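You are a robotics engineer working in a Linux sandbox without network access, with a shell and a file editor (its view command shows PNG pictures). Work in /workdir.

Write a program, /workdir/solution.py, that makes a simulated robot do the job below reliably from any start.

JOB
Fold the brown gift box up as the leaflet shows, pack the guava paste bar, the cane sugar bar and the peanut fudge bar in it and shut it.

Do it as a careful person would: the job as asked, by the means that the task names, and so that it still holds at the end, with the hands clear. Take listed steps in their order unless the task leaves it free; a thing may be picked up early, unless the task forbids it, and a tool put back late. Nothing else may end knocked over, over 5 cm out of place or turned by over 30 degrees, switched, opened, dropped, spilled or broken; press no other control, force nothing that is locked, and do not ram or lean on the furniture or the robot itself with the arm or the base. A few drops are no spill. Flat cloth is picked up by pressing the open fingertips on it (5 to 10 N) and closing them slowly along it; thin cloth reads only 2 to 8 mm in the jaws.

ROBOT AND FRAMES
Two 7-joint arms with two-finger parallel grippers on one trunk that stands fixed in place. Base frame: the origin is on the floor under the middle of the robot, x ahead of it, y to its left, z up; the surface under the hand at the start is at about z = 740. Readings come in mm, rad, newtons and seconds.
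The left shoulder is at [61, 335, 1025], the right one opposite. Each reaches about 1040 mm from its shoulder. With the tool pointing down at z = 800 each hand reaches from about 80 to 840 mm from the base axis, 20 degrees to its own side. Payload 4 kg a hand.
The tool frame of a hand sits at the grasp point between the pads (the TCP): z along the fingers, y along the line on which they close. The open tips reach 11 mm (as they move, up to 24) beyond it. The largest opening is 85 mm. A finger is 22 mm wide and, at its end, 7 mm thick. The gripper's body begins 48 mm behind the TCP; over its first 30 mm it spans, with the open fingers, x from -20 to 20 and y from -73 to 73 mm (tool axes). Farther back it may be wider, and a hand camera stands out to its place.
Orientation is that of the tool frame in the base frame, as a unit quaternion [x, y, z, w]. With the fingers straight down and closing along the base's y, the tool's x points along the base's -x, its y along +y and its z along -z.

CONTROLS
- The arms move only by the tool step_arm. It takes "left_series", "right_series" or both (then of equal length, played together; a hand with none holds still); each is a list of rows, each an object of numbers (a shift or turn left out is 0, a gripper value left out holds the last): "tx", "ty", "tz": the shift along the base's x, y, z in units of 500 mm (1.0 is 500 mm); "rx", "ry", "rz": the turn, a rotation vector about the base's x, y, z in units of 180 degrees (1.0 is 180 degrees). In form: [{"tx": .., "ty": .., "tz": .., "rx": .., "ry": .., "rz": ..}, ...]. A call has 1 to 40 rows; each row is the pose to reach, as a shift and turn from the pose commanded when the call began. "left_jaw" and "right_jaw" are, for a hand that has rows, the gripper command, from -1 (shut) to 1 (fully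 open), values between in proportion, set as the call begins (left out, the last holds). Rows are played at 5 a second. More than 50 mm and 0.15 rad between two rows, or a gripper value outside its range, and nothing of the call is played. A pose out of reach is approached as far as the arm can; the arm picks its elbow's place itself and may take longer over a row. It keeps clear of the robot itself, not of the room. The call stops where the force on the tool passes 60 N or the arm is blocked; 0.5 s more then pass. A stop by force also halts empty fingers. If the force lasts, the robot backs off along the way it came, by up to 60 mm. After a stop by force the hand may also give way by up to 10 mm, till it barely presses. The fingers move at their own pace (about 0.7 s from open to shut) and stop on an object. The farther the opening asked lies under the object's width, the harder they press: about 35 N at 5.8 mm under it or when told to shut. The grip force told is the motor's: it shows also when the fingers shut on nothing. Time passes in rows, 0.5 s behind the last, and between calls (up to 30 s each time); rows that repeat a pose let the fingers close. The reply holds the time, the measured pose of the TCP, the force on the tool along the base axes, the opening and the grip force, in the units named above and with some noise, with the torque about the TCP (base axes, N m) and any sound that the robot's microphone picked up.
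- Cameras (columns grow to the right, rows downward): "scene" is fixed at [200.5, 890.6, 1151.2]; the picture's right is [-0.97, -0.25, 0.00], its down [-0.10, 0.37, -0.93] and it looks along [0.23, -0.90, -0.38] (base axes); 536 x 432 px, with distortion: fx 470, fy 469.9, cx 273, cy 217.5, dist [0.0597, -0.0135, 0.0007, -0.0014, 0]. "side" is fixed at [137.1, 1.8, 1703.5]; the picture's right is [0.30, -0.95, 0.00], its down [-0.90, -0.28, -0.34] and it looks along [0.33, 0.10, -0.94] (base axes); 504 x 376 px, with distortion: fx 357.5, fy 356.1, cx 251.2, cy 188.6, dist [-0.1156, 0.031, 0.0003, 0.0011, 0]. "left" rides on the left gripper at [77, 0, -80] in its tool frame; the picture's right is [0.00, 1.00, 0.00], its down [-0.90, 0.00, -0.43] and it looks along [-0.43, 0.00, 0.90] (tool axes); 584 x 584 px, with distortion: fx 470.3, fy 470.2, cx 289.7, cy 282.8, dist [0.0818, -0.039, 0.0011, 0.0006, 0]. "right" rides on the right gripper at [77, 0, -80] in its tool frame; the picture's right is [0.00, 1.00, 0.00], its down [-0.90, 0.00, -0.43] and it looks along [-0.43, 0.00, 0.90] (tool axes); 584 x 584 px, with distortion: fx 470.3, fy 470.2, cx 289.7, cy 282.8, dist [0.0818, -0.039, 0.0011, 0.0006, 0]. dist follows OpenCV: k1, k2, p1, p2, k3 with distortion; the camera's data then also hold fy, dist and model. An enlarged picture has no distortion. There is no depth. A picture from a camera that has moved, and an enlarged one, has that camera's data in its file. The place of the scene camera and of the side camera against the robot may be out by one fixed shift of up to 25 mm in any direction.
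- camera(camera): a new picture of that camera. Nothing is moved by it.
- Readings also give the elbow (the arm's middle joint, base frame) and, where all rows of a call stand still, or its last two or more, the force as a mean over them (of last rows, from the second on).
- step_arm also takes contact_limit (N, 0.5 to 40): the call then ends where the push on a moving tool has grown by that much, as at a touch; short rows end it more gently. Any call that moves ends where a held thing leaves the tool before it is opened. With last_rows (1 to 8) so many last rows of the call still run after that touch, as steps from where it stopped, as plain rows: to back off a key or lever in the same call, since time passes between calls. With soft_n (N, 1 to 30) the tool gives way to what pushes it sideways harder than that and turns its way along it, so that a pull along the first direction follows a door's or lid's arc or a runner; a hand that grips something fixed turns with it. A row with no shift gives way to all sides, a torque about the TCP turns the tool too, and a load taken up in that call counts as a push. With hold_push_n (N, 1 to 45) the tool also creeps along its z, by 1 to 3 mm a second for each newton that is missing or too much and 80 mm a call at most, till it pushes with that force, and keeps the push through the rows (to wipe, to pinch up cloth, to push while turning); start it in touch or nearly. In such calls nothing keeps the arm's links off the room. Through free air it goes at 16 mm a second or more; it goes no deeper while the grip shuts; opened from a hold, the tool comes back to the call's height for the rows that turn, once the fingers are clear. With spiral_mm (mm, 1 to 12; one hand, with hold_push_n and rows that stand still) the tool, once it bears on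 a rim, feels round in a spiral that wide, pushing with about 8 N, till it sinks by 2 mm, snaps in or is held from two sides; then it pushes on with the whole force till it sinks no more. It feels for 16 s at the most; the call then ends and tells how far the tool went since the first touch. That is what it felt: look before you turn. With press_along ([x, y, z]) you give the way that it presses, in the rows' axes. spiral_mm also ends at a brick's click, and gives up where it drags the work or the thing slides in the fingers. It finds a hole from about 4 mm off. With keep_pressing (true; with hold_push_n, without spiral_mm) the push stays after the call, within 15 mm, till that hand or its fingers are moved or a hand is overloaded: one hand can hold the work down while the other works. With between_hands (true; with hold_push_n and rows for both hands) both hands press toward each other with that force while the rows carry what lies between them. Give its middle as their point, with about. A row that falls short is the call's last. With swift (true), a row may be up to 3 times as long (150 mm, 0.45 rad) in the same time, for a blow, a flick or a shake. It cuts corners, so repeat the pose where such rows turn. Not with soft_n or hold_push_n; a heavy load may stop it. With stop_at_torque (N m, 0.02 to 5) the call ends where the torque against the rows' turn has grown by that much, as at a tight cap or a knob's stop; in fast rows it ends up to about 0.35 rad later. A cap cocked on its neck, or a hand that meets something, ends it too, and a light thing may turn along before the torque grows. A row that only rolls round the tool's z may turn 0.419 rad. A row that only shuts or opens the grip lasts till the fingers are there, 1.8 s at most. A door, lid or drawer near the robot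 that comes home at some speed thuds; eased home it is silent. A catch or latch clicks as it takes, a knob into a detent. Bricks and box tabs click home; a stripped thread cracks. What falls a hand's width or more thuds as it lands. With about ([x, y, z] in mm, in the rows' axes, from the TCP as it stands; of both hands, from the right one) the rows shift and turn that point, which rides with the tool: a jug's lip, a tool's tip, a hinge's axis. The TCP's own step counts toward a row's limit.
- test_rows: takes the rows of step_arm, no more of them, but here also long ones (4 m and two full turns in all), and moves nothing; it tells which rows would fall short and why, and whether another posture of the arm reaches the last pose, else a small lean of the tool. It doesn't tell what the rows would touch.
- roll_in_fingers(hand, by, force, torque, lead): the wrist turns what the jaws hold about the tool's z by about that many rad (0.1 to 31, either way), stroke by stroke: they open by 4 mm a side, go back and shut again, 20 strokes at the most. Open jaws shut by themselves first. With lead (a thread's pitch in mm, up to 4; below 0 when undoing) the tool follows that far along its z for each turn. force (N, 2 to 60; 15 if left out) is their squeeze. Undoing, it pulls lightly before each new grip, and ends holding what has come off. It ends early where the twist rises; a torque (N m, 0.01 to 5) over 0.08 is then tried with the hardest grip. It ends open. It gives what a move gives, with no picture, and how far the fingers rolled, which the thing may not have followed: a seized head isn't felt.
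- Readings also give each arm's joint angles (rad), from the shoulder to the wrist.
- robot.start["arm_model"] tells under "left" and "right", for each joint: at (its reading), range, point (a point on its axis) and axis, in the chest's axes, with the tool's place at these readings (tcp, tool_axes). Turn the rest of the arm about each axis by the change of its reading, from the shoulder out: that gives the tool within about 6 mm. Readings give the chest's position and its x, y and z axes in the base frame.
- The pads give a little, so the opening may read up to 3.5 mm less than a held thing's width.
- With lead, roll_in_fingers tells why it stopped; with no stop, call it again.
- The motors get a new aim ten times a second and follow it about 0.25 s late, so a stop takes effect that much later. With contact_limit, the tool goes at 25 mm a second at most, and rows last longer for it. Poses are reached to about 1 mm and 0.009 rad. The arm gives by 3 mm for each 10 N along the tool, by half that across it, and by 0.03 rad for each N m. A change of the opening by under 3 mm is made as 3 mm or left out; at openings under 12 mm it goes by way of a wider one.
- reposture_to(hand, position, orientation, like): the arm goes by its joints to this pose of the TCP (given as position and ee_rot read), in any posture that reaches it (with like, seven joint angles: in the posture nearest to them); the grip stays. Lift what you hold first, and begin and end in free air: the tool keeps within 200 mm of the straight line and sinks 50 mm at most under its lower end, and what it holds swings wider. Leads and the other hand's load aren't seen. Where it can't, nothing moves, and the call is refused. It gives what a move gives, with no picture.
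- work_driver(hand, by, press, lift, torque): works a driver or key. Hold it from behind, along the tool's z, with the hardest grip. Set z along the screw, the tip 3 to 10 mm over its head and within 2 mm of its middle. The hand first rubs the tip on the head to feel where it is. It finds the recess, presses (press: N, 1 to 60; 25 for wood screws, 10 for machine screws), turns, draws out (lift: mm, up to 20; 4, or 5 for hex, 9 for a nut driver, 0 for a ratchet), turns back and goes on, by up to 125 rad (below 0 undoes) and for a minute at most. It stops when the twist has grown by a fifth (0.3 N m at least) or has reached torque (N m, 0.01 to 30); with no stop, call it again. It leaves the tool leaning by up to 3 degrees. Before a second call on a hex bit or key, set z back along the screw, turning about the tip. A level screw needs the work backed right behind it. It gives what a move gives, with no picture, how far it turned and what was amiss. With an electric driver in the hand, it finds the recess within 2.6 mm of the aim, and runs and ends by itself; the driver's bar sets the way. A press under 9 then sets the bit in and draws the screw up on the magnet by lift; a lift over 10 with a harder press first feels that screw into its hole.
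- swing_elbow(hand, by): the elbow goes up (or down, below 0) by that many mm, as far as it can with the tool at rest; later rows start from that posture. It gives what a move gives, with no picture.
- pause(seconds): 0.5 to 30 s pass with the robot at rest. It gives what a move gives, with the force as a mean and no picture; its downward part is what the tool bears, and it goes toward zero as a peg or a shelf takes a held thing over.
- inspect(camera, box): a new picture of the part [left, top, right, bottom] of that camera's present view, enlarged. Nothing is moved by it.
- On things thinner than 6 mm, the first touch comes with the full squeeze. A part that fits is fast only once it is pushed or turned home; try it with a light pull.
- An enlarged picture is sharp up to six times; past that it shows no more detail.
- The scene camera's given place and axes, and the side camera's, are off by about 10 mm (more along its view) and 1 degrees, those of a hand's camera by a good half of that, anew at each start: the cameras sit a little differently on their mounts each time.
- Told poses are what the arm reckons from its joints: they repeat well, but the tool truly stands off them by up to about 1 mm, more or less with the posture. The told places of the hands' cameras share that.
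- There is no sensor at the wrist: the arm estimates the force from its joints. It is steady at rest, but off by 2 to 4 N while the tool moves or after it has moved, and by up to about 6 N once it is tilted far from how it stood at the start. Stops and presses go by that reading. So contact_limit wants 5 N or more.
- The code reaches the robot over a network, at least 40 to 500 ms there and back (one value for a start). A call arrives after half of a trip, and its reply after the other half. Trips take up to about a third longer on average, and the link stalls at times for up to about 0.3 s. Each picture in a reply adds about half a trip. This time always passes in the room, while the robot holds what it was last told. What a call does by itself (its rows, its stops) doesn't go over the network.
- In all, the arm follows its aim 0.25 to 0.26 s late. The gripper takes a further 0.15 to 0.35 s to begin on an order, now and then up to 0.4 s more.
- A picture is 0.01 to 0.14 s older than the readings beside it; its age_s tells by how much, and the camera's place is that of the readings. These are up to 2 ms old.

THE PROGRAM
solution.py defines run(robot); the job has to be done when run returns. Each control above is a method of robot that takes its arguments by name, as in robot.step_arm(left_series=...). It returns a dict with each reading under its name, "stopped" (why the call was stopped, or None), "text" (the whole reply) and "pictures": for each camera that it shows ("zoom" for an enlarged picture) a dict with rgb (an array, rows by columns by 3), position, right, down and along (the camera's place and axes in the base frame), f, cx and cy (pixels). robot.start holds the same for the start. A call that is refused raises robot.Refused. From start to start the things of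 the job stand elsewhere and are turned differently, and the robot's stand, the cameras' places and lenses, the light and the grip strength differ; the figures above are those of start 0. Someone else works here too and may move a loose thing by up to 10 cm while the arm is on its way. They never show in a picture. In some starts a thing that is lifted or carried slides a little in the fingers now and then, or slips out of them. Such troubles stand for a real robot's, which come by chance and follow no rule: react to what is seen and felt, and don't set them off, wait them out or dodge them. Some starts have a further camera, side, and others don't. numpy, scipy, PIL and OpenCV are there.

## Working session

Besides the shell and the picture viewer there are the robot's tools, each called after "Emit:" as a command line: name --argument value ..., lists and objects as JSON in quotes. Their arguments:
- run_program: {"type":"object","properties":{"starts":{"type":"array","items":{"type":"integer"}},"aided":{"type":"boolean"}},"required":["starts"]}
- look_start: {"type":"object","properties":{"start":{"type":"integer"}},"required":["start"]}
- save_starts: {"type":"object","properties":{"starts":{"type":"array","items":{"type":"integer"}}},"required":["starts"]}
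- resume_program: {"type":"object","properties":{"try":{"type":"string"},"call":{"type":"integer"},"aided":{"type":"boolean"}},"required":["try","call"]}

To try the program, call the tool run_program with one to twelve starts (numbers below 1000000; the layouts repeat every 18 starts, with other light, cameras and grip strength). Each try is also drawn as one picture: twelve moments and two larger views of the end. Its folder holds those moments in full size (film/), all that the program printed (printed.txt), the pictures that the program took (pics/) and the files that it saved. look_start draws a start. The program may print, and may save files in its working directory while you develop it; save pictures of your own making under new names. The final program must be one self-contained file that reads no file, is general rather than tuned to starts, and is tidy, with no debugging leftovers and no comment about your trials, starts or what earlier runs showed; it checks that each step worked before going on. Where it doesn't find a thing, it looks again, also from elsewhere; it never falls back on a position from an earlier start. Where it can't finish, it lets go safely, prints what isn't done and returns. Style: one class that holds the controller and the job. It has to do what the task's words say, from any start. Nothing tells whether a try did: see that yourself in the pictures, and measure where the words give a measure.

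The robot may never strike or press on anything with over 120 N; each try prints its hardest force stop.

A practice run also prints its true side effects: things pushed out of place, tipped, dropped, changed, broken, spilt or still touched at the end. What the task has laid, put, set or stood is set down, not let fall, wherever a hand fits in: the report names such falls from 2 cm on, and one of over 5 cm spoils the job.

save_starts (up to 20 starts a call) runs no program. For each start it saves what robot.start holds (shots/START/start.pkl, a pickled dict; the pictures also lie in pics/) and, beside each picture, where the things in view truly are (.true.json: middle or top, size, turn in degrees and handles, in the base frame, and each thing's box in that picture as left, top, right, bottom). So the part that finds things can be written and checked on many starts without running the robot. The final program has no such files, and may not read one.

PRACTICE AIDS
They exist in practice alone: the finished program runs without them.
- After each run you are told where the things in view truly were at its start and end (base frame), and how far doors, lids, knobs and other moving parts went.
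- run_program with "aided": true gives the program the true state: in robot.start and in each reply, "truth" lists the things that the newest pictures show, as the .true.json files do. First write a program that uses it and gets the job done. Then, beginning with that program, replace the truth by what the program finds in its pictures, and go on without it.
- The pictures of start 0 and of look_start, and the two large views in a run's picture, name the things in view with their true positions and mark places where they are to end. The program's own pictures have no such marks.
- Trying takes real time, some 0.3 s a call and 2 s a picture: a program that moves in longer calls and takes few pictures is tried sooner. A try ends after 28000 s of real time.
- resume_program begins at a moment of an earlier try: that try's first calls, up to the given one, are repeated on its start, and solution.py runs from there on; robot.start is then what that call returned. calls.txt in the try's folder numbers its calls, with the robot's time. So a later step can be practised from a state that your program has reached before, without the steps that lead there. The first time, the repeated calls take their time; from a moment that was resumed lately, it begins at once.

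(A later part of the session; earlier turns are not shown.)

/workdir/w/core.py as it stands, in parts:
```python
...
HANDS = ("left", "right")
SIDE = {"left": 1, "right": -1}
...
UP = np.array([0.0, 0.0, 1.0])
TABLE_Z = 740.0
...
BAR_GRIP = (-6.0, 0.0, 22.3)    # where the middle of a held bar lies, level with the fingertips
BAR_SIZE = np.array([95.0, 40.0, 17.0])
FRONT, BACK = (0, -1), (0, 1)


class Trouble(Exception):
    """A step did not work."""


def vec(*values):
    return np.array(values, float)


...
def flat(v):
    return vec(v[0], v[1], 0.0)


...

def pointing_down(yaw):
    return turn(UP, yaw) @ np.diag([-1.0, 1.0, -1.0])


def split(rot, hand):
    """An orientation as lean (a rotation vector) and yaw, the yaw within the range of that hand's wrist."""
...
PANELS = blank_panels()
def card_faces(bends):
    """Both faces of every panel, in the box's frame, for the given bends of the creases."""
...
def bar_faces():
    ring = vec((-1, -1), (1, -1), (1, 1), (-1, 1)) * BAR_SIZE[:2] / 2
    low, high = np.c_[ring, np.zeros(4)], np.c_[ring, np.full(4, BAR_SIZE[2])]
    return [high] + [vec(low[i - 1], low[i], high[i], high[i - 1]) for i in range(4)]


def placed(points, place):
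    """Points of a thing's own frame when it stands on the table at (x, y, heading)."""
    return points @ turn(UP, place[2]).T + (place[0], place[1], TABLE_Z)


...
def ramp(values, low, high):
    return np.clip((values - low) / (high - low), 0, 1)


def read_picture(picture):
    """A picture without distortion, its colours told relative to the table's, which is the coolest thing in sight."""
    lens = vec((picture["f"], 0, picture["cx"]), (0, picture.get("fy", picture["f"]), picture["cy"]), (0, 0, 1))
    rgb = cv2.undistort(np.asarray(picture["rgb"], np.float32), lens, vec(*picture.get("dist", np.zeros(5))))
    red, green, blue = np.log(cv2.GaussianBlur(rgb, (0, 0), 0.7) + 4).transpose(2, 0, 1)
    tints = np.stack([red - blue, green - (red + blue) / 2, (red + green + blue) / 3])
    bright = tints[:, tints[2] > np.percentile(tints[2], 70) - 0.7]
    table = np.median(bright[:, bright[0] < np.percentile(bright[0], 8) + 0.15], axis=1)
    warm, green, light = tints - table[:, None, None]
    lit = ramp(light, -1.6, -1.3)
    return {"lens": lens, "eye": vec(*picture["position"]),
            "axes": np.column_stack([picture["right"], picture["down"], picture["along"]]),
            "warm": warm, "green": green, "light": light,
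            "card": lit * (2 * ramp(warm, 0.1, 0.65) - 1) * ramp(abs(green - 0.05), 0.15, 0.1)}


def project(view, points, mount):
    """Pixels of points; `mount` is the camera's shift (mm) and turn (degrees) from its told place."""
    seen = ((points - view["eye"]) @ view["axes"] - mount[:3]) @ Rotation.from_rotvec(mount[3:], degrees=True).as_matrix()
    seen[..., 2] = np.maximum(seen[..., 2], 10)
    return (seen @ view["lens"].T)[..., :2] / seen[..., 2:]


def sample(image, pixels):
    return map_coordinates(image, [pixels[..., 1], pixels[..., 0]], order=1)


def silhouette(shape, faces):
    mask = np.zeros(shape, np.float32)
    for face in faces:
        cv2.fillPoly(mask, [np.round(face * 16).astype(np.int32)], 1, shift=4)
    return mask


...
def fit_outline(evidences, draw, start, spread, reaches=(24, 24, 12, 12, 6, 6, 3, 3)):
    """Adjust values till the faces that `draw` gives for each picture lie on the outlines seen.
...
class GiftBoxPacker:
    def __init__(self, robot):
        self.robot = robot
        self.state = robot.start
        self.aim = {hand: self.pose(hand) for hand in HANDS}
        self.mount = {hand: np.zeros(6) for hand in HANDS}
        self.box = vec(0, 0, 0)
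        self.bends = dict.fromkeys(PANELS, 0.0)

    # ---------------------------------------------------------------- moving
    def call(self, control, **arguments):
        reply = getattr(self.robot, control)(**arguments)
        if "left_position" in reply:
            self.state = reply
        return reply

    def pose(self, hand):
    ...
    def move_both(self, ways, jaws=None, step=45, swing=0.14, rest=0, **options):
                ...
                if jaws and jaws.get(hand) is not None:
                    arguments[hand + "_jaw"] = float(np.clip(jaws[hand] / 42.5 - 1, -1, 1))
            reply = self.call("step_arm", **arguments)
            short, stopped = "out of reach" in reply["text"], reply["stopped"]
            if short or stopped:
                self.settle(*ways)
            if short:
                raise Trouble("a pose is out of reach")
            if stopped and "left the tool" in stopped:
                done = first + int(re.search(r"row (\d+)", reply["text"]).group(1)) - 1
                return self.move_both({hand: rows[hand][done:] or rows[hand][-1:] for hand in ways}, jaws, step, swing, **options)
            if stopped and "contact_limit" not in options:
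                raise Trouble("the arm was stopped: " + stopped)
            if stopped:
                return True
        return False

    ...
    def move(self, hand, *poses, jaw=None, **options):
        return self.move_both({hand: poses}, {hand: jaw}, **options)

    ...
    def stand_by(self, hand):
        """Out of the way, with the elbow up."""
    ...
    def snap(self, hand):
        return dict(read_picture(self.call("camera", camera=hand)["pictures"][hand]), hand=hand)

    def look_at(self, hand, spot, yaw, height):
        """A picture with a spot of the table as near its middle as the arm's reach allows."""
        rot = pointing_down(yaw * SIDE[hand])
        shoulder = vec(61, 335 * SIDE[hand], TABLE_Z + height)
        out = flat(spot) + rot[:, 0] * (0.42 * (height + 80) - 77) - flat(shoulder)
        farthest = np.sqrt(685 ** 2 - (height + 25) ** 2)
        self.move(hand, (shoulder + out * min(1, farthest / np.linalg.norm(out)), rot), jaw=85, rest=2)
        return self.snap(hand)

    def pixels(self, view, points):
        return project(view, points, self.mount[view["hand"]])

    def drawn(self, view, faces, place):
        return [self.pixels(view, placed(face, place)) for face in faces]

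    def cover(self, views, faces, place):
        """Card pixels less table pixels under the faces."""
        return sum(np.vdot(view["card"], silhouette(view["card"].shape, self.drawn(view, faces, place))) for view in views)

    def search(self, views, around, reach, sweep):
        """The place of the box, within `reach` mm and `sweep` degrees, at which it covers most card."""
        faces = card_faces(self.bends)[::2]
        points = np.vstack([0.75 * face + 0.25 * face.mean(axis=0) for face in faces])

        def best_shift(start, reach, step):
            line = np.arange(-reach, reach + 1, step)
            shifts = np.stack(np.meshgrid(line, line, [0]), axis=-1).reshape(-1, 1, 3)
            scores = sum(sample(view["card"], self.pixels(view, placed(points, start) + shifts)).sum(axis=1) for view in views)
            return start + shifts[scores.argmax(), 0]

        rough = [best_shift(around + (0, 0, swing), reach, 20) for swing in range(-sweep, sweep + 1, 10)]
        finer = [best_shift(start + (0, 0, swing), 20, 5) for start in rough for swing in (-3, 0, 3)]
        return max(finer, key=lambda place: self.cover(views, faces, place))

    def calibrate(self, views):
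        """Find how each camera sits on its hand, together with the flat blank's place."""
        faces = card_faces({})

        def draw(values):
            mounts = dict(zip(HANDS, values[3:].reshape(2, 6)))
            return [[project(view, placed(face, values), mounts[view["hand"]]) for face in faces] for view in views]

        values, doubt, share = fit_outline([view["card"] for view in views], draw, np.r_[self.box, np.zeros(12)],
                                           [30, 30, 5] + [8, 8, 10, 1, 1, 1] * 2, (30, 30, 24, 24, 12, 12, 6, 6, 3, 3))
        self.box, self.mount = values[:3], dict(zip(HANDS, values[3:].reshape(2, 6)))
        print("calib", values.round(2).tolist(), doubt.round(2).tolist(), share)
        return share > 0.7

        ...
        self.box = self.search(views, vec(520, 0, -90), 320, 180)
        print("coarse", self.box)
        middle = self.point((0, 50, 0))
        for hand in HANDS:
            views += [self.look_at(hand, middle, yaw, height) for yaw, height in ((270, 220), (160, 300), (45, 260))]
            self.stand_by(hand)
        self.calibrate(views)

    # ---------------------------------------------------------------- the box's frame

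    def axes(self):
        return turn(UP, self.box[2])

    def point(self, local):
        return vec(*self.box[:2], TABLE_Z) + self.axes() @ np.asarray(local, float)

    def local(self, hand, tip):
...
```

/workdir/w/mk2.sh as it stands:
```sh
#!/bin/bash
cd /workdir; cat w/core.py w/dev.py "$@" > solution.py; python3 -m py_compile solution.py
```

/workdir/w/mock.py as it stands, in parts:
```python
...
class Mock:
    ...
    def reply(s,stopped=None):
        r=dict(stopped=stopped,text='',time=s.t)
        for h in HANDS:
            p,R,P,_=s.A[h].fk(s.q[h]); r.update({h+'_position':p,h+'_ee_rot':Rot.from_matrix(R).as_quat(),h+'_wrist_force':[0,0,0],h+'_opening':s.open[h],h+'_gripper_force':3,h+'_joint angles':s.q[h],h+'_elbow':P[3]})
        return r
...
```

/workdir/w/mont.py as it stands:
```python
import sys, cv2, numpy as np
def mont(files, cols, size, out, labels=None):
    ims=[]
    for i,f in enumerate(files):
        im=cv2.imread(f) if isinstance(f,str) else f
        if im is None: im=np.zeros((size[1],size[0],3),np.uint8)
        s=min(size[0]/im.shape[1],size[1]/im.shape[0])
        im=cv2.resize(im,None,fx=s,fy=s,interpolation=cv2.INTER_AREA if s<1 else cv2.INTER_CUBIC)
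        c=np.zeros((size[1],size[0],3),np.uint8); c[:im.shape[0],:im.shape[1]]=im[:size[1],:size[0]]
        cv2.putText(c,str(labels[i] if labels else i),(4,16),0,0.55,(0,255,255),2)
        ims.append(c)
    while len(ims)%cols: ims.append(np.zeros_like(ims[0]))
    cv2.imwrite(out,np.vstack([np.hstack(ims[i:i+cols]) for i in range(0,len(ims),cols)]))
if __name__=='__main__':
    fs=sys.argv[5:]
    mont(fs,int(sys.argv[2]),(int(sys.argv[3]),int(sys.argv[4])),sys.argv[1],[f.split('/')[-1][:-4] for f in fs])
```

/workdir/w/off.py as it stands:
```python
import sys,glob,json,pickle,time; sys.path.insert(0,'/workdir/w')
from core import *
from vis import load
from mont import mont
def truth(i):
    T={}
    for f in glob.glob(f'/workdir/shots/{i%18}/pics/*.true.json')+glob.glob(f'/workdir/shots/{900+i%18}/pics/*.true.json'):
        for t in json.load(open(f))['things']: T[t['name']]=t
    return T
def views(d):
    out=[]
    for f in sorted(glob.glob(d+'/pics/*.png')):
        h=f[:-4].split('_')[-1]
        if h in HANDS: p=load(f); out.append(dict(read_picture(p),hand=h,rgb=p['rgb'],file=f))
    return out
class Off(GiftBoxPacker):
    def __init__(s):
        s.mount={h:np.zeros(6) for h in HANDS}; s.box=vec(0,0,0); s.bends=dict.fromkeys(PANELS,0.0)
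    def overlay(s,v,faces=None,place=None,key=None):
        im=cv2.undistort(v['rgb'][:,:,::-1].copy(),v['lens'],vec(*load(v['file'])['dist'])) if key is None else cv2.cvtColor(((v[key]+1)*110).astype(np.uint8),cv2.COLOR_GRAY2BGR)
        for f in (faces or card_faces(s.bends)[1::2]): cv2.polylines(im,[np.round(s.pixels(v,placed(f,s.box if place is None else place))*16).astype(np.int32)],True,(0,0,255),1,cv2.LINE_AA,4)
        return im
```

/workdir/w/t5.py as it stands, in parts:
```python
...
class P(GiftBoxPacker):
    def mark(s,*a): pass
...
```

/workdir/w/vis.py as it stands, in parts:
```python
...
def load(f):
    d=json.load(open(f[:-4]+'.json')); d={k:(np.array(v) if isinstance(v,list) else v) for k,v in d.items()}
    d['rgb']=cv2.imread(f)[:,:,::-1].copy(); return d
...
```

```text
truly, parts that move: brown gift box left lid wing turns from 90 (shut) to 0 (open) degrees: -0 at the start, -0 to -0 on the way, -0 at the end; brown gift box tuck flap turns from 90 (shut) to 0 (open) degrees: 0 at the start, 0 to 0 on the way, 0 at the end; brown gift box right front ear turns from 90 (shut) to 0 (open) degrees: -0 at the start, -0 to -0 on the way, -0 at the end; brown gift box left back ear turns from 90 (shut) to 0 (open) degrees: 0 at the start, 0 to 0 on the way, 0 at the end; brown gift box lid turns from 90 (shut) to 0 (open) degrees: -0 at the start, -0 to -0 on the way, -0 at the end; brown gift box right outer wall turns from 90 (shut) to 0 (open) degrees: -0 at the start, -0 to -0 on the way, -0 at the end; brown gift box right wall top turns from 90 (shut) to 0 (open) degrees: -0 at the start, -0 to -0 on the way, -0 at the end; brown gift box right inner wall turns from 90 (shut) to 0 (open) degrees: -0 at the start, -0 to -0 on the way, -0 at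 the end
coarse [435.  35. -53.]
calib [440.17, 17.18, -51.05, -4.31, -0.33, 3.79, -0.38, 0.45, -0.32, -0.16, -6.92, 6.42, 0.7, -0.02, 0.09] [0.05, 0.05, 0.03, 0.28, 0.25, 0.13, 0.03, 0.04, 0.03, 0.32, 0.25, 0.14, 0.03, 0.04, 0.03] 0.9436877414108559
true [440.0, 17.0, 741.0] -51.0 t 120.2

start 907: the program ran to its end; ended at 117 s after 37 calls; force stops 0; side effects: none; picture: runs/045_start907/film.png
truly, at the start (base frame, mm): brown gift box middle [435.0, 217.0, 741.0], turned -72.0 degrees; guava paste bar middle [451.0, 412.0, 750.0], turned -165.0 degrees; brown gift box inside top [439.0, 218.0, 742.0], turned -72.0 degrees; cane sugar bar middle [460.0, 501.0, 748.0], turned -3.0 degrees; peanut fudge bar middle [488.0, -188.0, 748.0], turned 1.0 degrees; brown gift box right front ear middle [387.0, 83.0, 741.0], turned to -0.0 degrees (shut 90.0, open 0.0); brown gift box right wall top middle [483.0, 67.0, 741.0], turned to -0.0 degrees (shut 90.0, open 0.0); brown gift box right inner wall middle [493.0, 35.0, 741.0], turned to -0.0 degrees (shut 90.0, open 0.0); brown gift box right outer wall middle [472.0, 100.0, 741.0], turned to -0.0 degrees (shut 90.0, open 0.0); brown gift box front wall middle [351.0, 190.0, 741.0], turned to -0.0 degrees (shut 90.0, open 0.0); brown gift box left lid wing middle [570.0, 372.0, 741.0], turned to 0.0 degrees (shut 90.0, open 0.0); brown gift box left back ear middle [483.0, 351.0, 741.0], turned to 0.0 degrees (shut 90.0, open 0.0); brown gift box left inner wall middle [377.0, 399.0, 741.0], turned to 0.0 degrees (shut 90.0, open 0.0); brown gift box right back ear middle [551.0, 135.0, 741.0], turned to 0.0 degrees (shut 90.0, open 0.0); brown gift box left wall top middle [387.0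, 367.0, 741.0], turned to 0.0 degrees (shut 90.0, open 0.0); brown gift box left outer wall middle [397.0, 334.0, 741.0], turned to -0.0 degrees (shut 90.0, open 0.0)
truly, at the end (base frame, mm): brown gift box middle [435.0, 217.0, 741.0], turned -72.0 degrees; guava paste bar middle [451.0, 412.0, 750.0], turned -165.0 degrees; brown gift box inside top [439.0, 218.0, 742.0], turned -72.0 degrees; cane sugar bar middle [460.0, 501.0, 748.0], turned -3.0 degrees; peanut fudge bar middle [488.0, -188.0, 748.0], turned 1.0 degrees; brown gift box left inner wall middle [377.0, 399.0, 741.0], turned to 0.0 degrees (shut 90.0, open 0.0); brown gift box left wall top middle [387.0, 367.0, 741.0], turned to 0.0 degrees (shut 90.0, open 0.0); brown gift box left back ear middle [483.0, 351.0, 741.0], turned to 0.0 degrees (shut 90.0, open 0.0); brown gift box left outer wall middle [397.0, 334.0, 741.0], turned to -0.0 degrees (shut 90.0, open 0.0); brown gift box left lid wing middle [570.0, 372.0, 741.0], turned to 0.0 degrees (shut 90.0, open 0.0); brown gift box left front ear middle [318.0, 299.0, 741.0], turned to -0.0 degrees (shut 90.0, open 0.0); brown gift box back wall middle [519.0, 244.0, 741.0], turned to 0.0 degrees (shut 90.0, open 0.0); brown gift box lid middle [601.0, 270.0, 741.0], turned to -0.0 degrees (shut 90.0, open 0.0); brown gift box front wall middle [351.0, 190.0, 741.0], turned to -0.0 degrees (shut 90.0, open 0.0); brown gift box tuck flap middle [681.0, 296.0, 741.0], turned to -0.0 degrees (shut 90.0, open 0.0); brown gift box right back ear middle [551.0, 135.0, 741.0], turned to 0.0 degrees (shut 90.0, open 0.0)
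truly, parts that move: brown gift box right front ear turns from 90 (shut) to 0 (open) degrees: -0 at the start, -0 to -0 on the way, -0 at the end; brown gift box right wall top turns from 90 (shut) to 0 (open) degrees: -0 at the start, -0 to -0 on the way, -0 at the end; brown gift box right inner wall turns from 90 (shut) to 0 (open) degrees: -0 at the start, -0 to -0 on the way, -0 at the end; brown gift box right outer wall turns from 90 (shut) to 0 (open) degrees: -0 at the start, -0 to -0 on the way, -0 at the end; brown gift box front wall turns from 90 (shut) to 0 (open) degrees: -0 at the start, -0 to -0 on the way, -0 at the end; brown gift box left lid wing turns from 90 (shut) to 0 (open) degrees: 0 at the start, 0 to 0 on the way, 0 at the end; brown gift box left back ear turns from 90 (shut) to 0 (open) degrees: 0 at the start, 0 to 0 on the way, 0 at the end; brown gift box left inner wall turns from 90 (shut) to 0 (open) degrees: 0 at the start, 0 to 0 on the way, 0 at the end
coarse [430. 220. -73.]
calib [433.17, 216.95, -72.31, -2.84, -2.81, 1.79, -0.61, 0.93, -0.09, -0.77, 7.0, -0.4, 0.76, 0.15, -0.09] [0.05, 0.06, 0.03, 0.24, 0.27, 0.11, 0.03, 0.03, 0.03, 0.47, 0.51, 0.26, 0.05, 0.06, 0.04] 0.8614752494619449
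true [435.0, 217.0, 741.0] -72.0 t 116.7

start 902: the program ran to its end; ended at 125 s after 37 calls; force stops 0; side effects: none; picture: runs/045_start902/film.png
truly, at the start (base frame, mm): brown gift box middle [367.0, 73.0, 741.0], turned -81.0 degrees; guava paste bar middle [433.0, 510.0, 748.0], turned 56.0 degrees; brown gift box inside top [371.0, 74.0, 742.0], turned -81.0 degrees; cane sugar bar middle [513.0, 307.0, 748.0], turned 104.0 degrees; peanut fudge bar middle [605.0, -214.0, 748.0], turned -73.0 degrees; brown gift box right outer wall middle [387.0, -48.0, 741.0], turned to -0.0 degrees (shut 90.0, open 0.0); brown gift box right wall top middle [392.0, -82.0, 741.0], turned to 0.0 degrees (shut 90.0, open 0.0); brown gift box right front ear middle [300.0, -53.0, 741.0], turned to -0.0 degrees (shut 90.0, open 0.0); brown gift box right back ear middle [470.0, -24.0, 741.0], turned to 0.0 degrees (shut 90.0, open 0.0); brown gift box right inner wall middle [398.0, -115.0, 741.0], turned to 0.0 degrees (shut 90.0, open 0.0); brown gift box front wall middle [280.0, 59.0, 741.0], turned to 0.0 degrees (shut 90.0, open 0.0); brown gift box back wall middle [454.0, 88.0, 741.0], turned to -0.0 degrees (shut 90.0, open 0.0); brown gift box right lid wing middle [558.0, -3.0, 741.0], turned to 0.0 degrees (shut 90.0, open 0.0); brown gift box lid middle [539.0, 102.0, 741.0], turned to -0.0 degrees (shut 90.0, open 0.0); brown gift box left outer wall middle [347.0, 194.0, 741.0], turned to -0.0 degrees (shut 90.0, open 0.0); brown gift box left front ear middle [263.0, 171.0, 741.0], turned to -0.0 degrees (shut 90.0, open 0.0)
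truly, at the end (base frame, mm): brown gift box middle [367.0, 73.0, 741.0], turned -81.0 degrees; guava paste bar middle [433.0, 510.0, 748.0], turned 56.0 degrees; brown gift box inside top [371.0, 74.0, 742.0], turned -81.0 degrees; cane sugar bar middle [513.0, 307.0, 748.0], turned 104.0 degrees; peanut fudge bar middle [605.0, -214.0, 748.0], turned -73.0 degrees; brown gift box left inner wall middle [335.0, 262.0, 741.0], turned to 0.0 degrees (shut 90.0, open 0.0); brown gift box left wall top middle [341.0, 228.0, 741.0], turned to 0.0 degrees (shut 90.0, open 0.0); brown gift box left back ear middle [433.0, 199.0, 741.0], turned to 0.0 degrees (shut 90.0, open 0.0); brown gift box left lid wing middle [523.0, 207.0, 741.0], turned to 0.0 degrees (shut 90.0, open 0.0); brown gift box left outer wall middle [347.0, 194.0, 741.0], turned to -0.0 degrees (shut 90.0, open 0.0); brown gift box left front ear middle [263.0, 171.0, 741.0], turned to -0.0 degrees (shut 90.0, open 0.0); brown gift box right inner wall middle [398.0, -115.0, 741.0], turned to 0.0 degrees (shut 90.0, open 0.0)
truly, parts that move: brown gift box right outer wall turns from 90 (shut) to 0 (open) degrees: -0 at the start, -0 to -0 on the way, -0 at the end; brown gift box right wall top turns from 90 (shut) to 0 (open) degrees: 0 at the start, 0 to 0 on the way, 0 at the end; brown gift box right front ear turns from 90 (shut) to 0 (open) degrees: -0 at the start, -0 to -0 on the way, -0 at the end; brown gift box right back ear turns from 90 (shut) to 0 (open) degrees: 0 at the start, 0 to 0 on the way, 0 at the end; brown gift box right inner wall turns from 90 (shut) to 0 (open) degrees: 0 at the start, 0 to 0 on the way, 0 at the end; brown gift box front wall turns from 90 (shut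) to 0 (open) degrees: 0 at the start, 0 to 0 on the way, 0 at the end; brown gift box back wall turns from 90 (shut) to 0 (open) degrees: -0 at the start, -0 to -0 on the way, -0 at the end; brown gift box right lid wing turns from 90 (shut) to 0 (open) degrees: 0 at the start, 0 to 0 on the way, 0 at the end
coarse [370.  85. -80.]
calib [367.63, 72.39, -80.65, -3.18, 5.04, -13.6, 0.06, 0.32, 0.6, 2.18, -11.66, -0.15, -0.35, -0.31, 0.12] [0.04, 0.06, 0.03, 0.29, 0.26, 0.12, 0.03, 0.04, 0.03, 0.29, 0.24, 0.13, 0.03, 0.04, 0.03] 0.9730049261083744
true [367.0, 73.0, 741.0] -81.0 t 125.0
```

```bash
cd /workdir
cat > w/c5.py <<'E'
from off import *
import io,contextlib
X,Y=np.meshgrid(np.arange(1000,100,-5),np.arange(750,-750,-5),indexing='ij'); P=np.dstack([X,Y,X*0+740.])
ims=[];lab=[]
for d in sorted(glob.glob('/workdir/runs/045*')):
    V=views(d)[2:]; s=Off()
    v=np.array(eval(open(d+'/printed.txt').read().split('calib ')[1].split('] [')[0]+']')); s.box=v[:3]; s.mount=dict(zip(HANDS,v[3:].reshape(2,6)))
    pickle.dump((s.box,s.mount),open(d+'/cal.pkl','wb'))
    votes=sum(sample(ramp(v['light'],-1.0,-0.7)*(1-2*ramp(v['warm'],0.08,0.16)),s.pixels(v,P)) for v in V)
    ims.append(cv2.applyColorMap(np.clip((votes+2)/4*255,0,255).astype(np.uint8),cv2.COLORMAP_TURBO)); lab.append(d[-3:])
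mont(ims,3,(600,360),'/tmp/m.png',lab)
E
cd w; python3 c5.py
```

```text
(no output)
```

View /tmp/m.png

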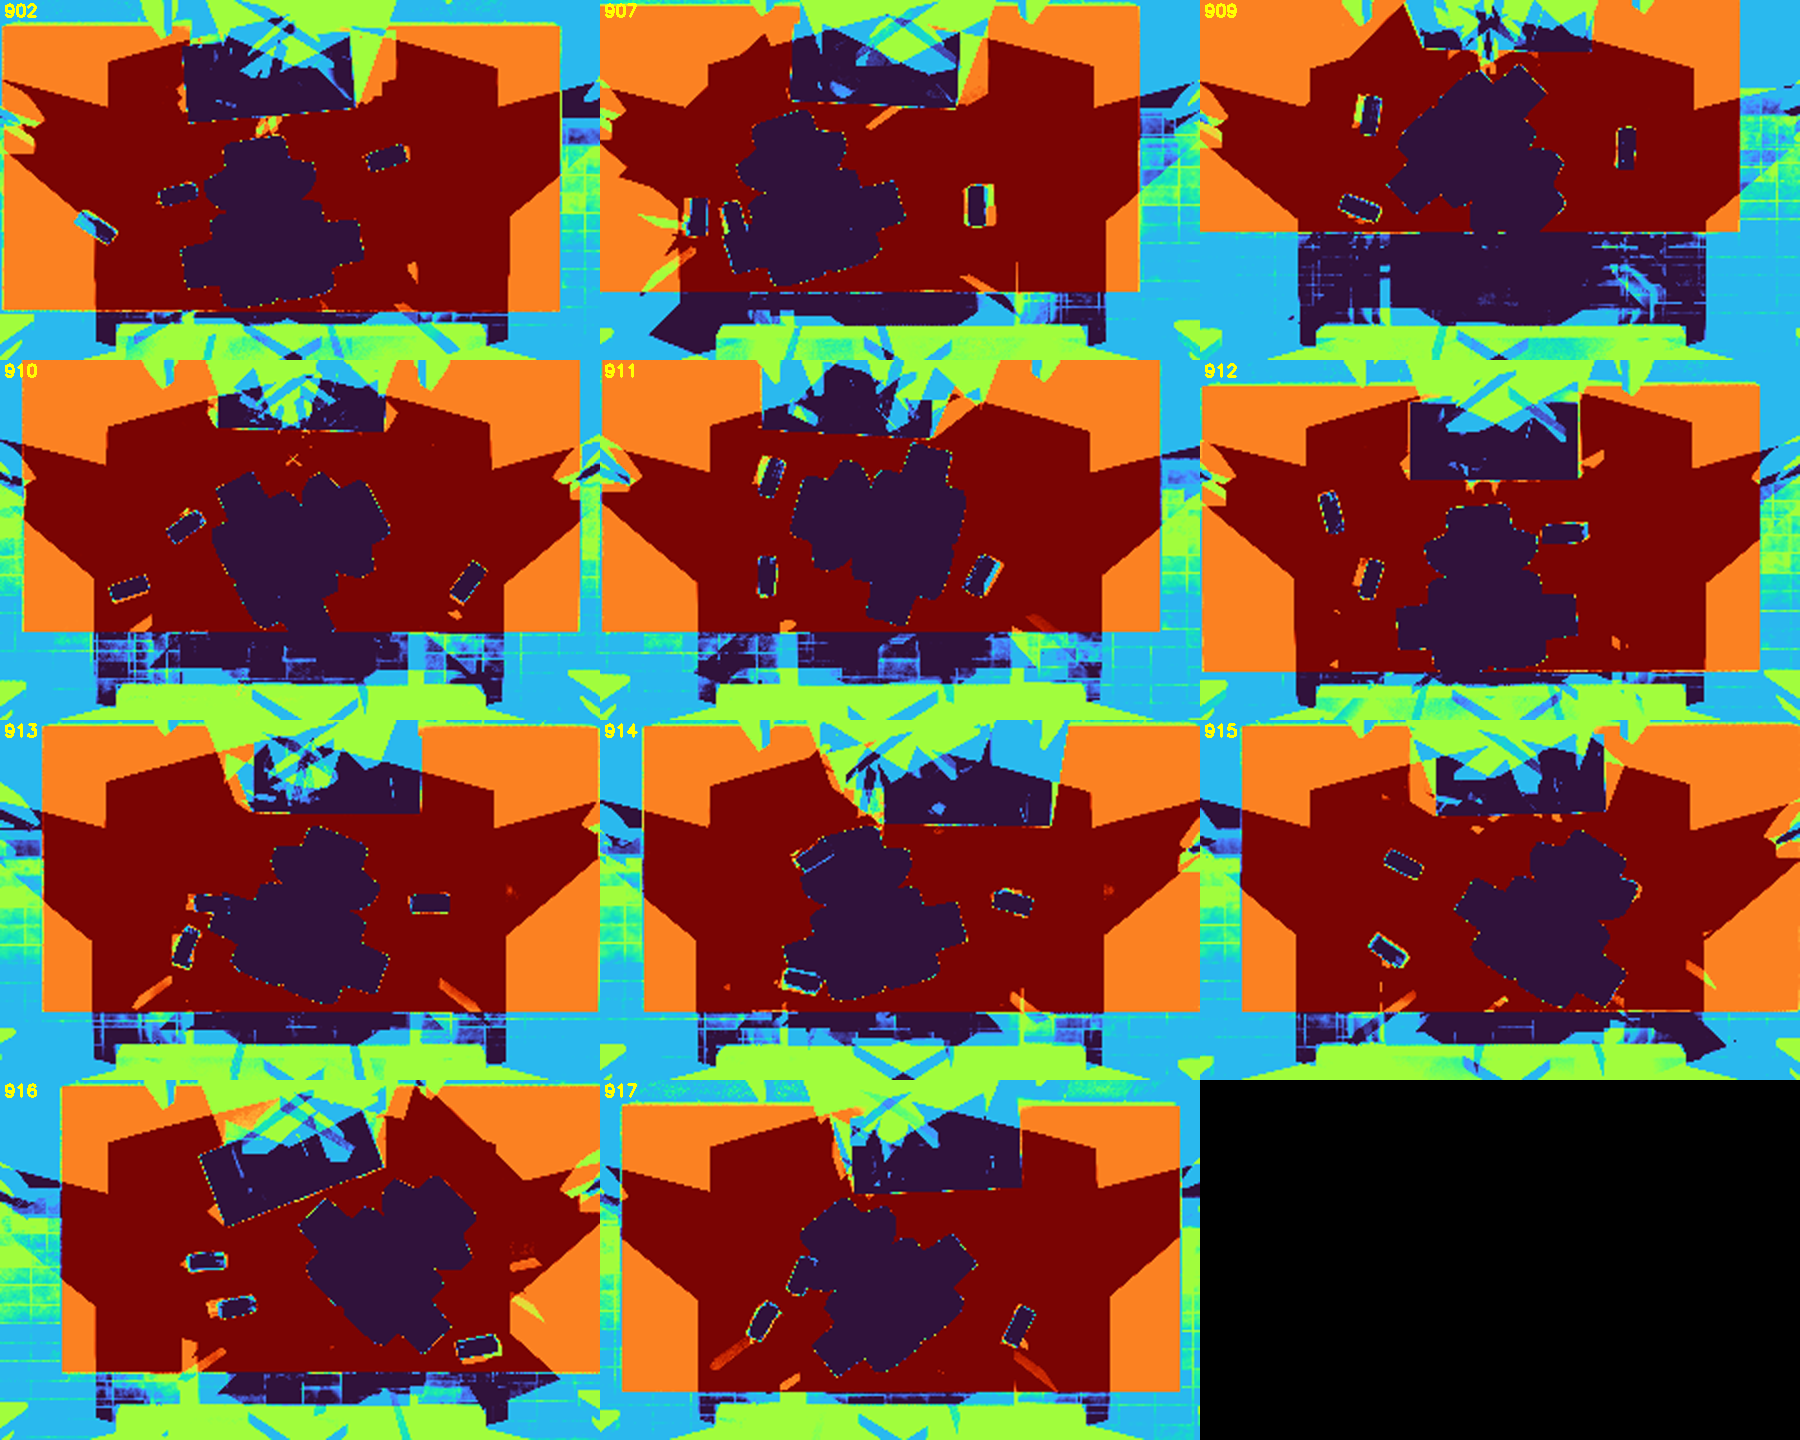

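```bash
cd /workdir; cp w/core.py w/core_v2.py; python3 - <<'E'
s=open('w/core.py').read()
def rep(a,b,n=1):
    global s
    assert s.count(a)>=1,a
    s=s.replace(a,b)
rep('''BAR_SIZE = np.array([95.0, 40.0, 17.0])
FRONT, BACK = (0, -1), (0, 1)
''','''BAR_SIZE = np.array([95.0, 40.0, 17.0])
FRONT, BACK = (0, -1), (0, 1)
BLANK_MIDDLE, BLANK_RADIUS = np.array([0.0, 50.0, 0.0]), 245
# name: (how warm and how green its wrapper is, its place along the box)
BARS = {"guava paste bar": (1.17, -0.4, 47), "cane sugar bar": (0.32, 0.41, -47), "peanut fudge bar": (1.19, 0.36, 0)}
CELL = 5
CHART = np.stack(np.meshgrid(np.arange(0, 1100, CELL), np.arange(-800, 800, CELL), [TABLE_Z]), axis=-1)[:, :, 0]
''')
rep('''def vec(*values):''','''def require(condition, otherwise):
    if not condition:
        raise Trouble(otherwise)


def vec(*values):''')
rep('''def pointing_down(yaw):''','''def shoulder(hand):
    return vec(61, 335 * SIDE[hand], 0)


def apart(a, b):
    return np.linalg.norm(np.asarray(a)[..., :2] - np.asarray(b)[..., :2], axis=-1)


def pointing_down(yaw):''')
rep('''            "warm": warm, "green": green, "light": light,
''','''            "warm": warm, "green": green, "lit": lit,
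            "table": ramp(light, -1.0, -0.7) * (1 - 2 * ramp(warm, 0.08, 0.16)),
''')
rep('''def project(view, points, mount):''','''def wrapper(view, name):
    """1 on that bar's wrapper, -1 beside it and 0 where it is too dark to tell."""
    warm, green, _ = BARS[name]
    likeness = ramp(view["green"] / green, 0.2, 0.8) * ramp(abs(view["warm"] - warm), 0.7, 0.5)
    return cv2.morphologyEx(2 * likeness - 1, cv2.MORPH_CLOSE, np.ones((9, 9))) * view["lit"]


def on_chart(points):
    return (points - CHART[0, 0])[..., :2] / CELL


def project(view, points, mount):''')
rep('''        self.bends = dict.fromkeys(PANELS, 0.0)
''','''        self.bends = dict.fromkeys(list(PANELS)[1:], 0.0)
        self.bars = {}
        self.laden = None
        self.clicked = False
        self.rim = self.room = None
        self.turning_spot = self.flat_place = self.folding_place = self.shutting_place = None
''')
rep('''            self.state = reply
''','''            self.state = reply
        self.clicked |= "click" in reply["text"]
''')
rep('''            if stopped and "left the tool" in stopped:
''','''            if stopped and "left the tool" in stopped:
                require(not self.laden, "the bar slipped out of the fingers")
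''')
a=s.index('        shoulder = vec(61, 335 * SIDE[hand], TABLE_Z + height)'); b=s.index('    def pixels(self')
s=s[:a]+'''        out = flat(spot) + rot[:, 0] * (0.42 * (height + 80) - 77) - shoulder(hand)
        out *= min(1, np.sqrt(685 ** 2 - (height + 25) ** 2) / np.linalg.norm(out))
        self.move(hand, (shoulder(hand) + out + UP * (TABLE_Z + height), rot), jaw=85, rest=2)
        return self.snap(hand)

    def look_around(self, hand):
        """Pictures of this hand's half of the table."""
        self.stand_by(hand)
        views = [self.look_at(hand, (x, y * SIDE[hand]), yaw, height) for x, y, yaw, height in
                 ((400, 270, 270, 400), (620, 270, 270, 340), (430, 540, 90, 400), (720, 420, 35, 340))]
        self.stand_by(hand)
        return views

'''+s[b:]
a=s.index('    def cover(self, views'); b=s.index('    def search(self')
s=s[:a]+'''    def cover(self, views, faces, place):
        """Card pixels less table pixels under the faces."""
        return sum(np.vdot(view["card"], silhouette(view["card"].shape, self.drawn(view, faces, place))) for view in views)

'''+s[b:]
a=s.index('        self.box, self.mount = values[:3]'); b=s.index("    # ---------------------------------------------------------------- the box's frame")
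s=s[:a]+'''        self.mark("calib %s %.2f" % (values.round(1).tolist(), share))
        require(share > 0.75, "the flat box was not found")
        self.box, self.mount = values[:3], dict(zip(HANDS, values[3:].reshape(2, 6)))

    def chart(self, views):
        """For each spot of the table, how far it is from the rim and from anything that stands in the way."""
        votes = sum(sample(view["table"], self.pixels(view, CHART)) for view in views)
        bare = cv2.morphologyEx(np.uint8(votes > 0.5), cv2.MORPH_OPEN, np.ones((7, 7)))
        top = silhouette(bare.shape, [cv2.convexHull(cv2.findNonZero(bare))[:, 0]])
        blank = cv2.dilate(silhouette(bare.shape, [on_chart(placed(face, self.box)) for face in card_faces({})]), np.ones((5, 5)))
        standing = cv2.morphologyEx(np.uint8(top * (votes < 0.5) * (1 - blank)), cv2.MORPH_OPEN, np.ones((15, 15)))
        self.rim, self.room = (CELL * cv2.distanceTransform(np.uint8(free), cv2.DIST_L2, 5) for free in (top, 1 - standing))

    def find_bar(self, name, views):
        """Note the bar's place (x, y, heading), and tell whether it was seen."""
        evidences, faces = [wrapper(view, name) for view in views], bar_faces()
        votes = sum(sample(np.maximum(evidence, 0), self.pixels(view, CHART + 14 * UP)) for view, evidence in zip(views, evidences))
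        spot = CHART.reshape(-1, 3)[np.argmax(cv2.GaussianBlur(votes * (self.rim > 10), (0, 0), 5))]
        inside = np.vstack([faces[0] * share for share in (0.4, 0.6, 0.8, 1.0)])
        start = max((vec(*spot[:2], heading) for heading in range(0, 180, 10)),
                    key=lambda place: sample(votes, on_chart(placed(inside, place))).sum())
        place, doubt, share = fit_outline(evidences, lambda place: [self.drawn(view, faces, place) for view in views], start, (15, 15, 15))
        self.mark("bar %s %s %.2f" % (name, place.round(1).tolist(), share))
        if share > 0.6 and doubt.max() < 2:
            self.bars[name] = place
            return True
        return False

    def seek_bar(self, name):
        for hand in sorted(HANDS, key=lambda hand: -SIDE[hand] * self.bars[name][1]):
            if self.find_bar(name, self.look_around(hand)):
                return
        raise Trouble("the %s is not to be seen" % name)

    def measure(self, views, changed):
        """Find where the box stands and how its creases are bent; those named may be far from what is expected."""
        names, bends = list(self.bends), dict(self.bends)

        def draw(values):
            faces = card_faces(dict(zip(names, values[3:])))
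            return [self.drawn(view, faces, values) for view in views]

        for name in changed:
            bends[name] = max(range(0, 121, 6), key=lambda angle: self.cover(views, card_faces({**bends, name: angle})[::2], self.box)
                              - 5 * abs(angle - self.bends[name]))
        values, doubt, share = fit_outline([view["card"] for view in views], draw, np.r_[self.box, list(bends.values())],
                                           [10, 10, 4] + [8 if name in changed else 2 for name in names])
        self.mark("fit %.2f" % share)
        if share > 0.65:
            self.box, self.bends = values[:3], dict(zip(names, values[3:]))
        return share > 0.65

    def observe(self, expected=()):
        """Look at the box from both sides, and from elsewhere if that isn't enough."""
        self.bends.update(expected)
        for yaw, height in ((270, 330), (180, 400)):
            for hand in HANDS:
                self.stand_by(hand)
            views = []
            for hand in HANDS:
                views.append(self.look_at(hand, self.point((0, 20, 0)), yaw, height))
                self.stand_by(hand)
            if self.measure(views, expected):
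                return views
            self.box = self.search(views, self.box, 140, 50)
            if self.measure(views, self.bends):
                return views
        raise Trouble("the box is not to be made out")

    def survey(self):
        self.stand_by("right")
        views = self.look_around("left") + self.look_around("right")
        self.box = self.search(views, vec(520, 0, -180), 320, 180)
        for hand in HANDS:
            views += [self.look_at(hand, self.point(BLANK_MIDDLE), yaw, height) for yaw, height in ((270, 220), (160, 300), (45, 260))]
            self.stand_by(hand)
        self.calibrate(views)
        self.chart(views)
        for name in BARS:
            require(self.find_bar(name, views), "the %s is not to be seen" % name)
        self.plan()

    def plan(self):
        """Choose where the box is to stand for each part of the work."""
        edge = CHART[0, np.argmax(self.rim[len(CHART) // 2] > 0), 0]
        outline = np.vstack(card_faces({}))
        self.flat_place = max((vec(edge + 203, y, -180) for y in range(-140, 141, 10)),
                              key=lambda place: 10 * min(sample(self.room, on_chart(placed(outline, place))).min(), 30) - abs(place[1] - 60))
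        cost = apart(CHART, placed(BLANK_MIDDLE, self.flat_place)) + 10 * np.maximum(BLANK_RADIUS + 25 - self.room, 0)
        self.turning_spot = CHART.reshape(-1, 3)[np.argmin(cost + 1e4 * (self.rim < 150))]
        self.folding_place = vec(max(430, edge + 130), 0, -90)
        self.shutting_place = vec(max(430, edge + 140), -150, 0)

'''+s[b:]
open('w/core.py','w').write(s)
o=open('w/off.py').read()
o=o.replace("s.bends=dict.fromkeys(PANELS,0.0)","s.bends=dict.fromkeys(list(PANELS)[1:],0.0); s.bars={}\n    def mark(s,t,h=None): s.last=t")
open('w/off.py','w').write(o)
E
cat > w/c6.py <<'E'
from off import *
ims=[];lab=[]
for d in sorted(glob.glob('/workdir/runs/044*')+glob.glob('/workdir/runs/045*')):
    i=int(d[-3:]); V=views(d)[2:]; s=Off(); s.box,s.mount=pickle.load(open(d+'/cal.pkl','rb')); T=truth(i); t0=time.time()
    s.chart(V); s.plan(); out=''
    for n in BARS:
        ok=s.find_bar(n,V); out+=' | '+s.last[-4:]
        if ok: b=s.bars[n]; out+=' %+.1f %+.1f %+.1f'%(*(b[:2]-T[n]['centre'][:2]),(b[2]-T[n]['yaw']+90)%180-90)
    print(d[-12:],s.flat_place,s.turning_spot[:2],out,'%.1fs'%(time.time()-t0))
    im=np.dstack([np.clip(s.rim,0,255),np.clip(s.room,0,255),(s.room==0)*255]).astype(np.uint8)
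    for f in card_faces({})[::2]: cv2.polylines(im,[on_chart(placed(f,s.flat_place)).astype(np.int32)],True,(255,255,255))
    cv2.circle(im,on_chart(s.turning_spot).astype(int).tolist(),49,(0,0,0))
    ims.append(np.ascontiguousarray(im.transpose(1,0,2)[::-1,::-1])); lab.append(i)
mont(ims,5,(320,220),'/tmp/m.png',lab)
E
cd w; python3 c6.py
```

```text
044_start900 [ 428.   60. -180.] [430.  10.]  | 0.80 -0.2 -0.1 +0.3 | 0.92 -0.7 -0.1 +0.7 | 0.70 +1.3 -1.5 -2.5 0.6s
044_start901 [ 428.   60. -180.] [430.  10.]  | 0.90 +2.3 +1.9 -0.3 | 0.74 +1.1 -1.5 -2.0 | 0.83 +0.8 -0.9 +0.2 0.6s
044_start902 [ 428.   60. -180.] [430.  10.]  | 0.50 | 0.93 +1.5 -1.4 -0.7 | 0.86 +1.2 -2.9 -0.7 0.6s
044_start903 [ 473.   60. -180.] [475.  10.]  | 0.58 | 0.99 -0.4 -1.1 +0.2 | 0.92 +0.1 -0.0 -0.0 0.6s
044_start904 [ 528.   60. -180.] [525.  10.]  | 0.80 +0.6 -0.7 +0.1 | 0.95 +0.6 -1.0 +0.1 | 0.77 -0.8 -3.3 +1.1 0.5s
044_start905 [ 478.   60. -180.] [480.  10.]  | 0.57 | 0.76 +0.2 +0.3 +0.1 | 0.78 -0.5 -1.9 -0.5 0.6s
044_start906 [ 478.   70. -180.] [460.  25.]  | 0.68 +1.1 +1.6 +0.1 | 0.91 +0.1 +1.7 +0.1 | 0.68 +0.4 -1.1 -0.0 0.6s
044_start907 [ 478.   60. -180.] [470.  10.]  | 0.72 -1.8 -1.1 +0.5 | 0.73 -2.4 -0.3 +0.3 | 0.64 +0.7 -2.6 +1.2 0.6s
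044_start908 [ 528. -140. -180.] [ 530. -190.]  | 0.82 -0.6 -0.6 -0.6 | 0.76 -0.4 -0.5 +1.0 | 0.76 +2.3 +0.2 +0.2 0.6s
045_start902 [ 428.   60. -180.] [430.  10.]  | 0.95 +2.4 -1.5 -0.4 | 0.88 +1.4 -1.0 -0.4 | 0.88 +1.4 -2.7 +0.3 0.7s
045_start907 [ 478.   60. -180.] [465.  10.]  | 0.88 -1.2 -0.6 +0.3 | 0.81 -0.7 -1.1 +0.1 | 0.73 +0.5 -2.3 +1.3 0.8s
045_start909 [ 623.   60. -180.] [610.  10.]  | 0.86 -0.8 +1.2 -0.0 | 0.89 -1.1 +1.4 -0.6 | 0.89 -0.3 +0.8 -0.4 0.8s
045_start910 [ 528.   60. -180.] [530.  10.]  | 0.85 +0.1 -0.5 +0.5 | 0.99 +1.0 -0.9 -0.1 | 0.75 +0.3 +1.2 -0.4 0.9s
045_start911 [ 528.   60. -180.] [530.  10.]  | 0.84 -0.8 +1.5 +0.4 | 0.90 -1.0 +1.1 -0.3 | 0.60 0.8s
045_start912 [ 428.   60. -180.] [430.  10.]  | 0.94 +0.1 +0.4 +0.3 | 0.93 -0.3 +1.4 -0.3 | 0.77 +2.5 +0.5 +0.1 0.8s
045_start913 [ 478.   60. -180.] [480.  10.]  | 0.69 +1.5 -0.4 +0.2 | 0.85 +0.1 -1.8 +0.2 | 0.72 +0.5 +0.9 -0.4 0.8s
045_start914 [ 478.   60. -180.] [475.  10.]  | 0.89 +0.3 -2.7 +0.5 | 0.77 +0.8 -1.4 -0.8 | 0.64 -2.6 -0.3 +0.5 0.8s
045_start915 [ 478.   60. -180.] [480.  10.]  | 0.92 +0.6 +1.6 +0.1 | 0.97 +0.2 +1.8 +0.0 | 0.86 +1.7 +1.0 -1.0 0.8s
045_start916 [ 473. -110. -180.] [ 475. -160.]  | 0.79 -0.2 +1.7 -0.7 | 0.78 +0.2 +1.2 +0.1 | 0.81 -0.7 +0.0 -0.3 0.7s
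045_start917 [ 428.   60. -180.] [430.  10.]  | 0.75 +0.6 +1.6 -0.1 | 0.96 +0.5 -0.4 +0.2 | 0.90 +1.2 -0.8 +0.3 0.9s/workdir/w/core.py:436: RuntimeWarning: overflow encountered in multiply
  self.rim, self.room = (CELL * cv2.distanceTransform(np.uint8(free), cv2.DIST_L2, 5) for free in (top, 1 - standing))
```

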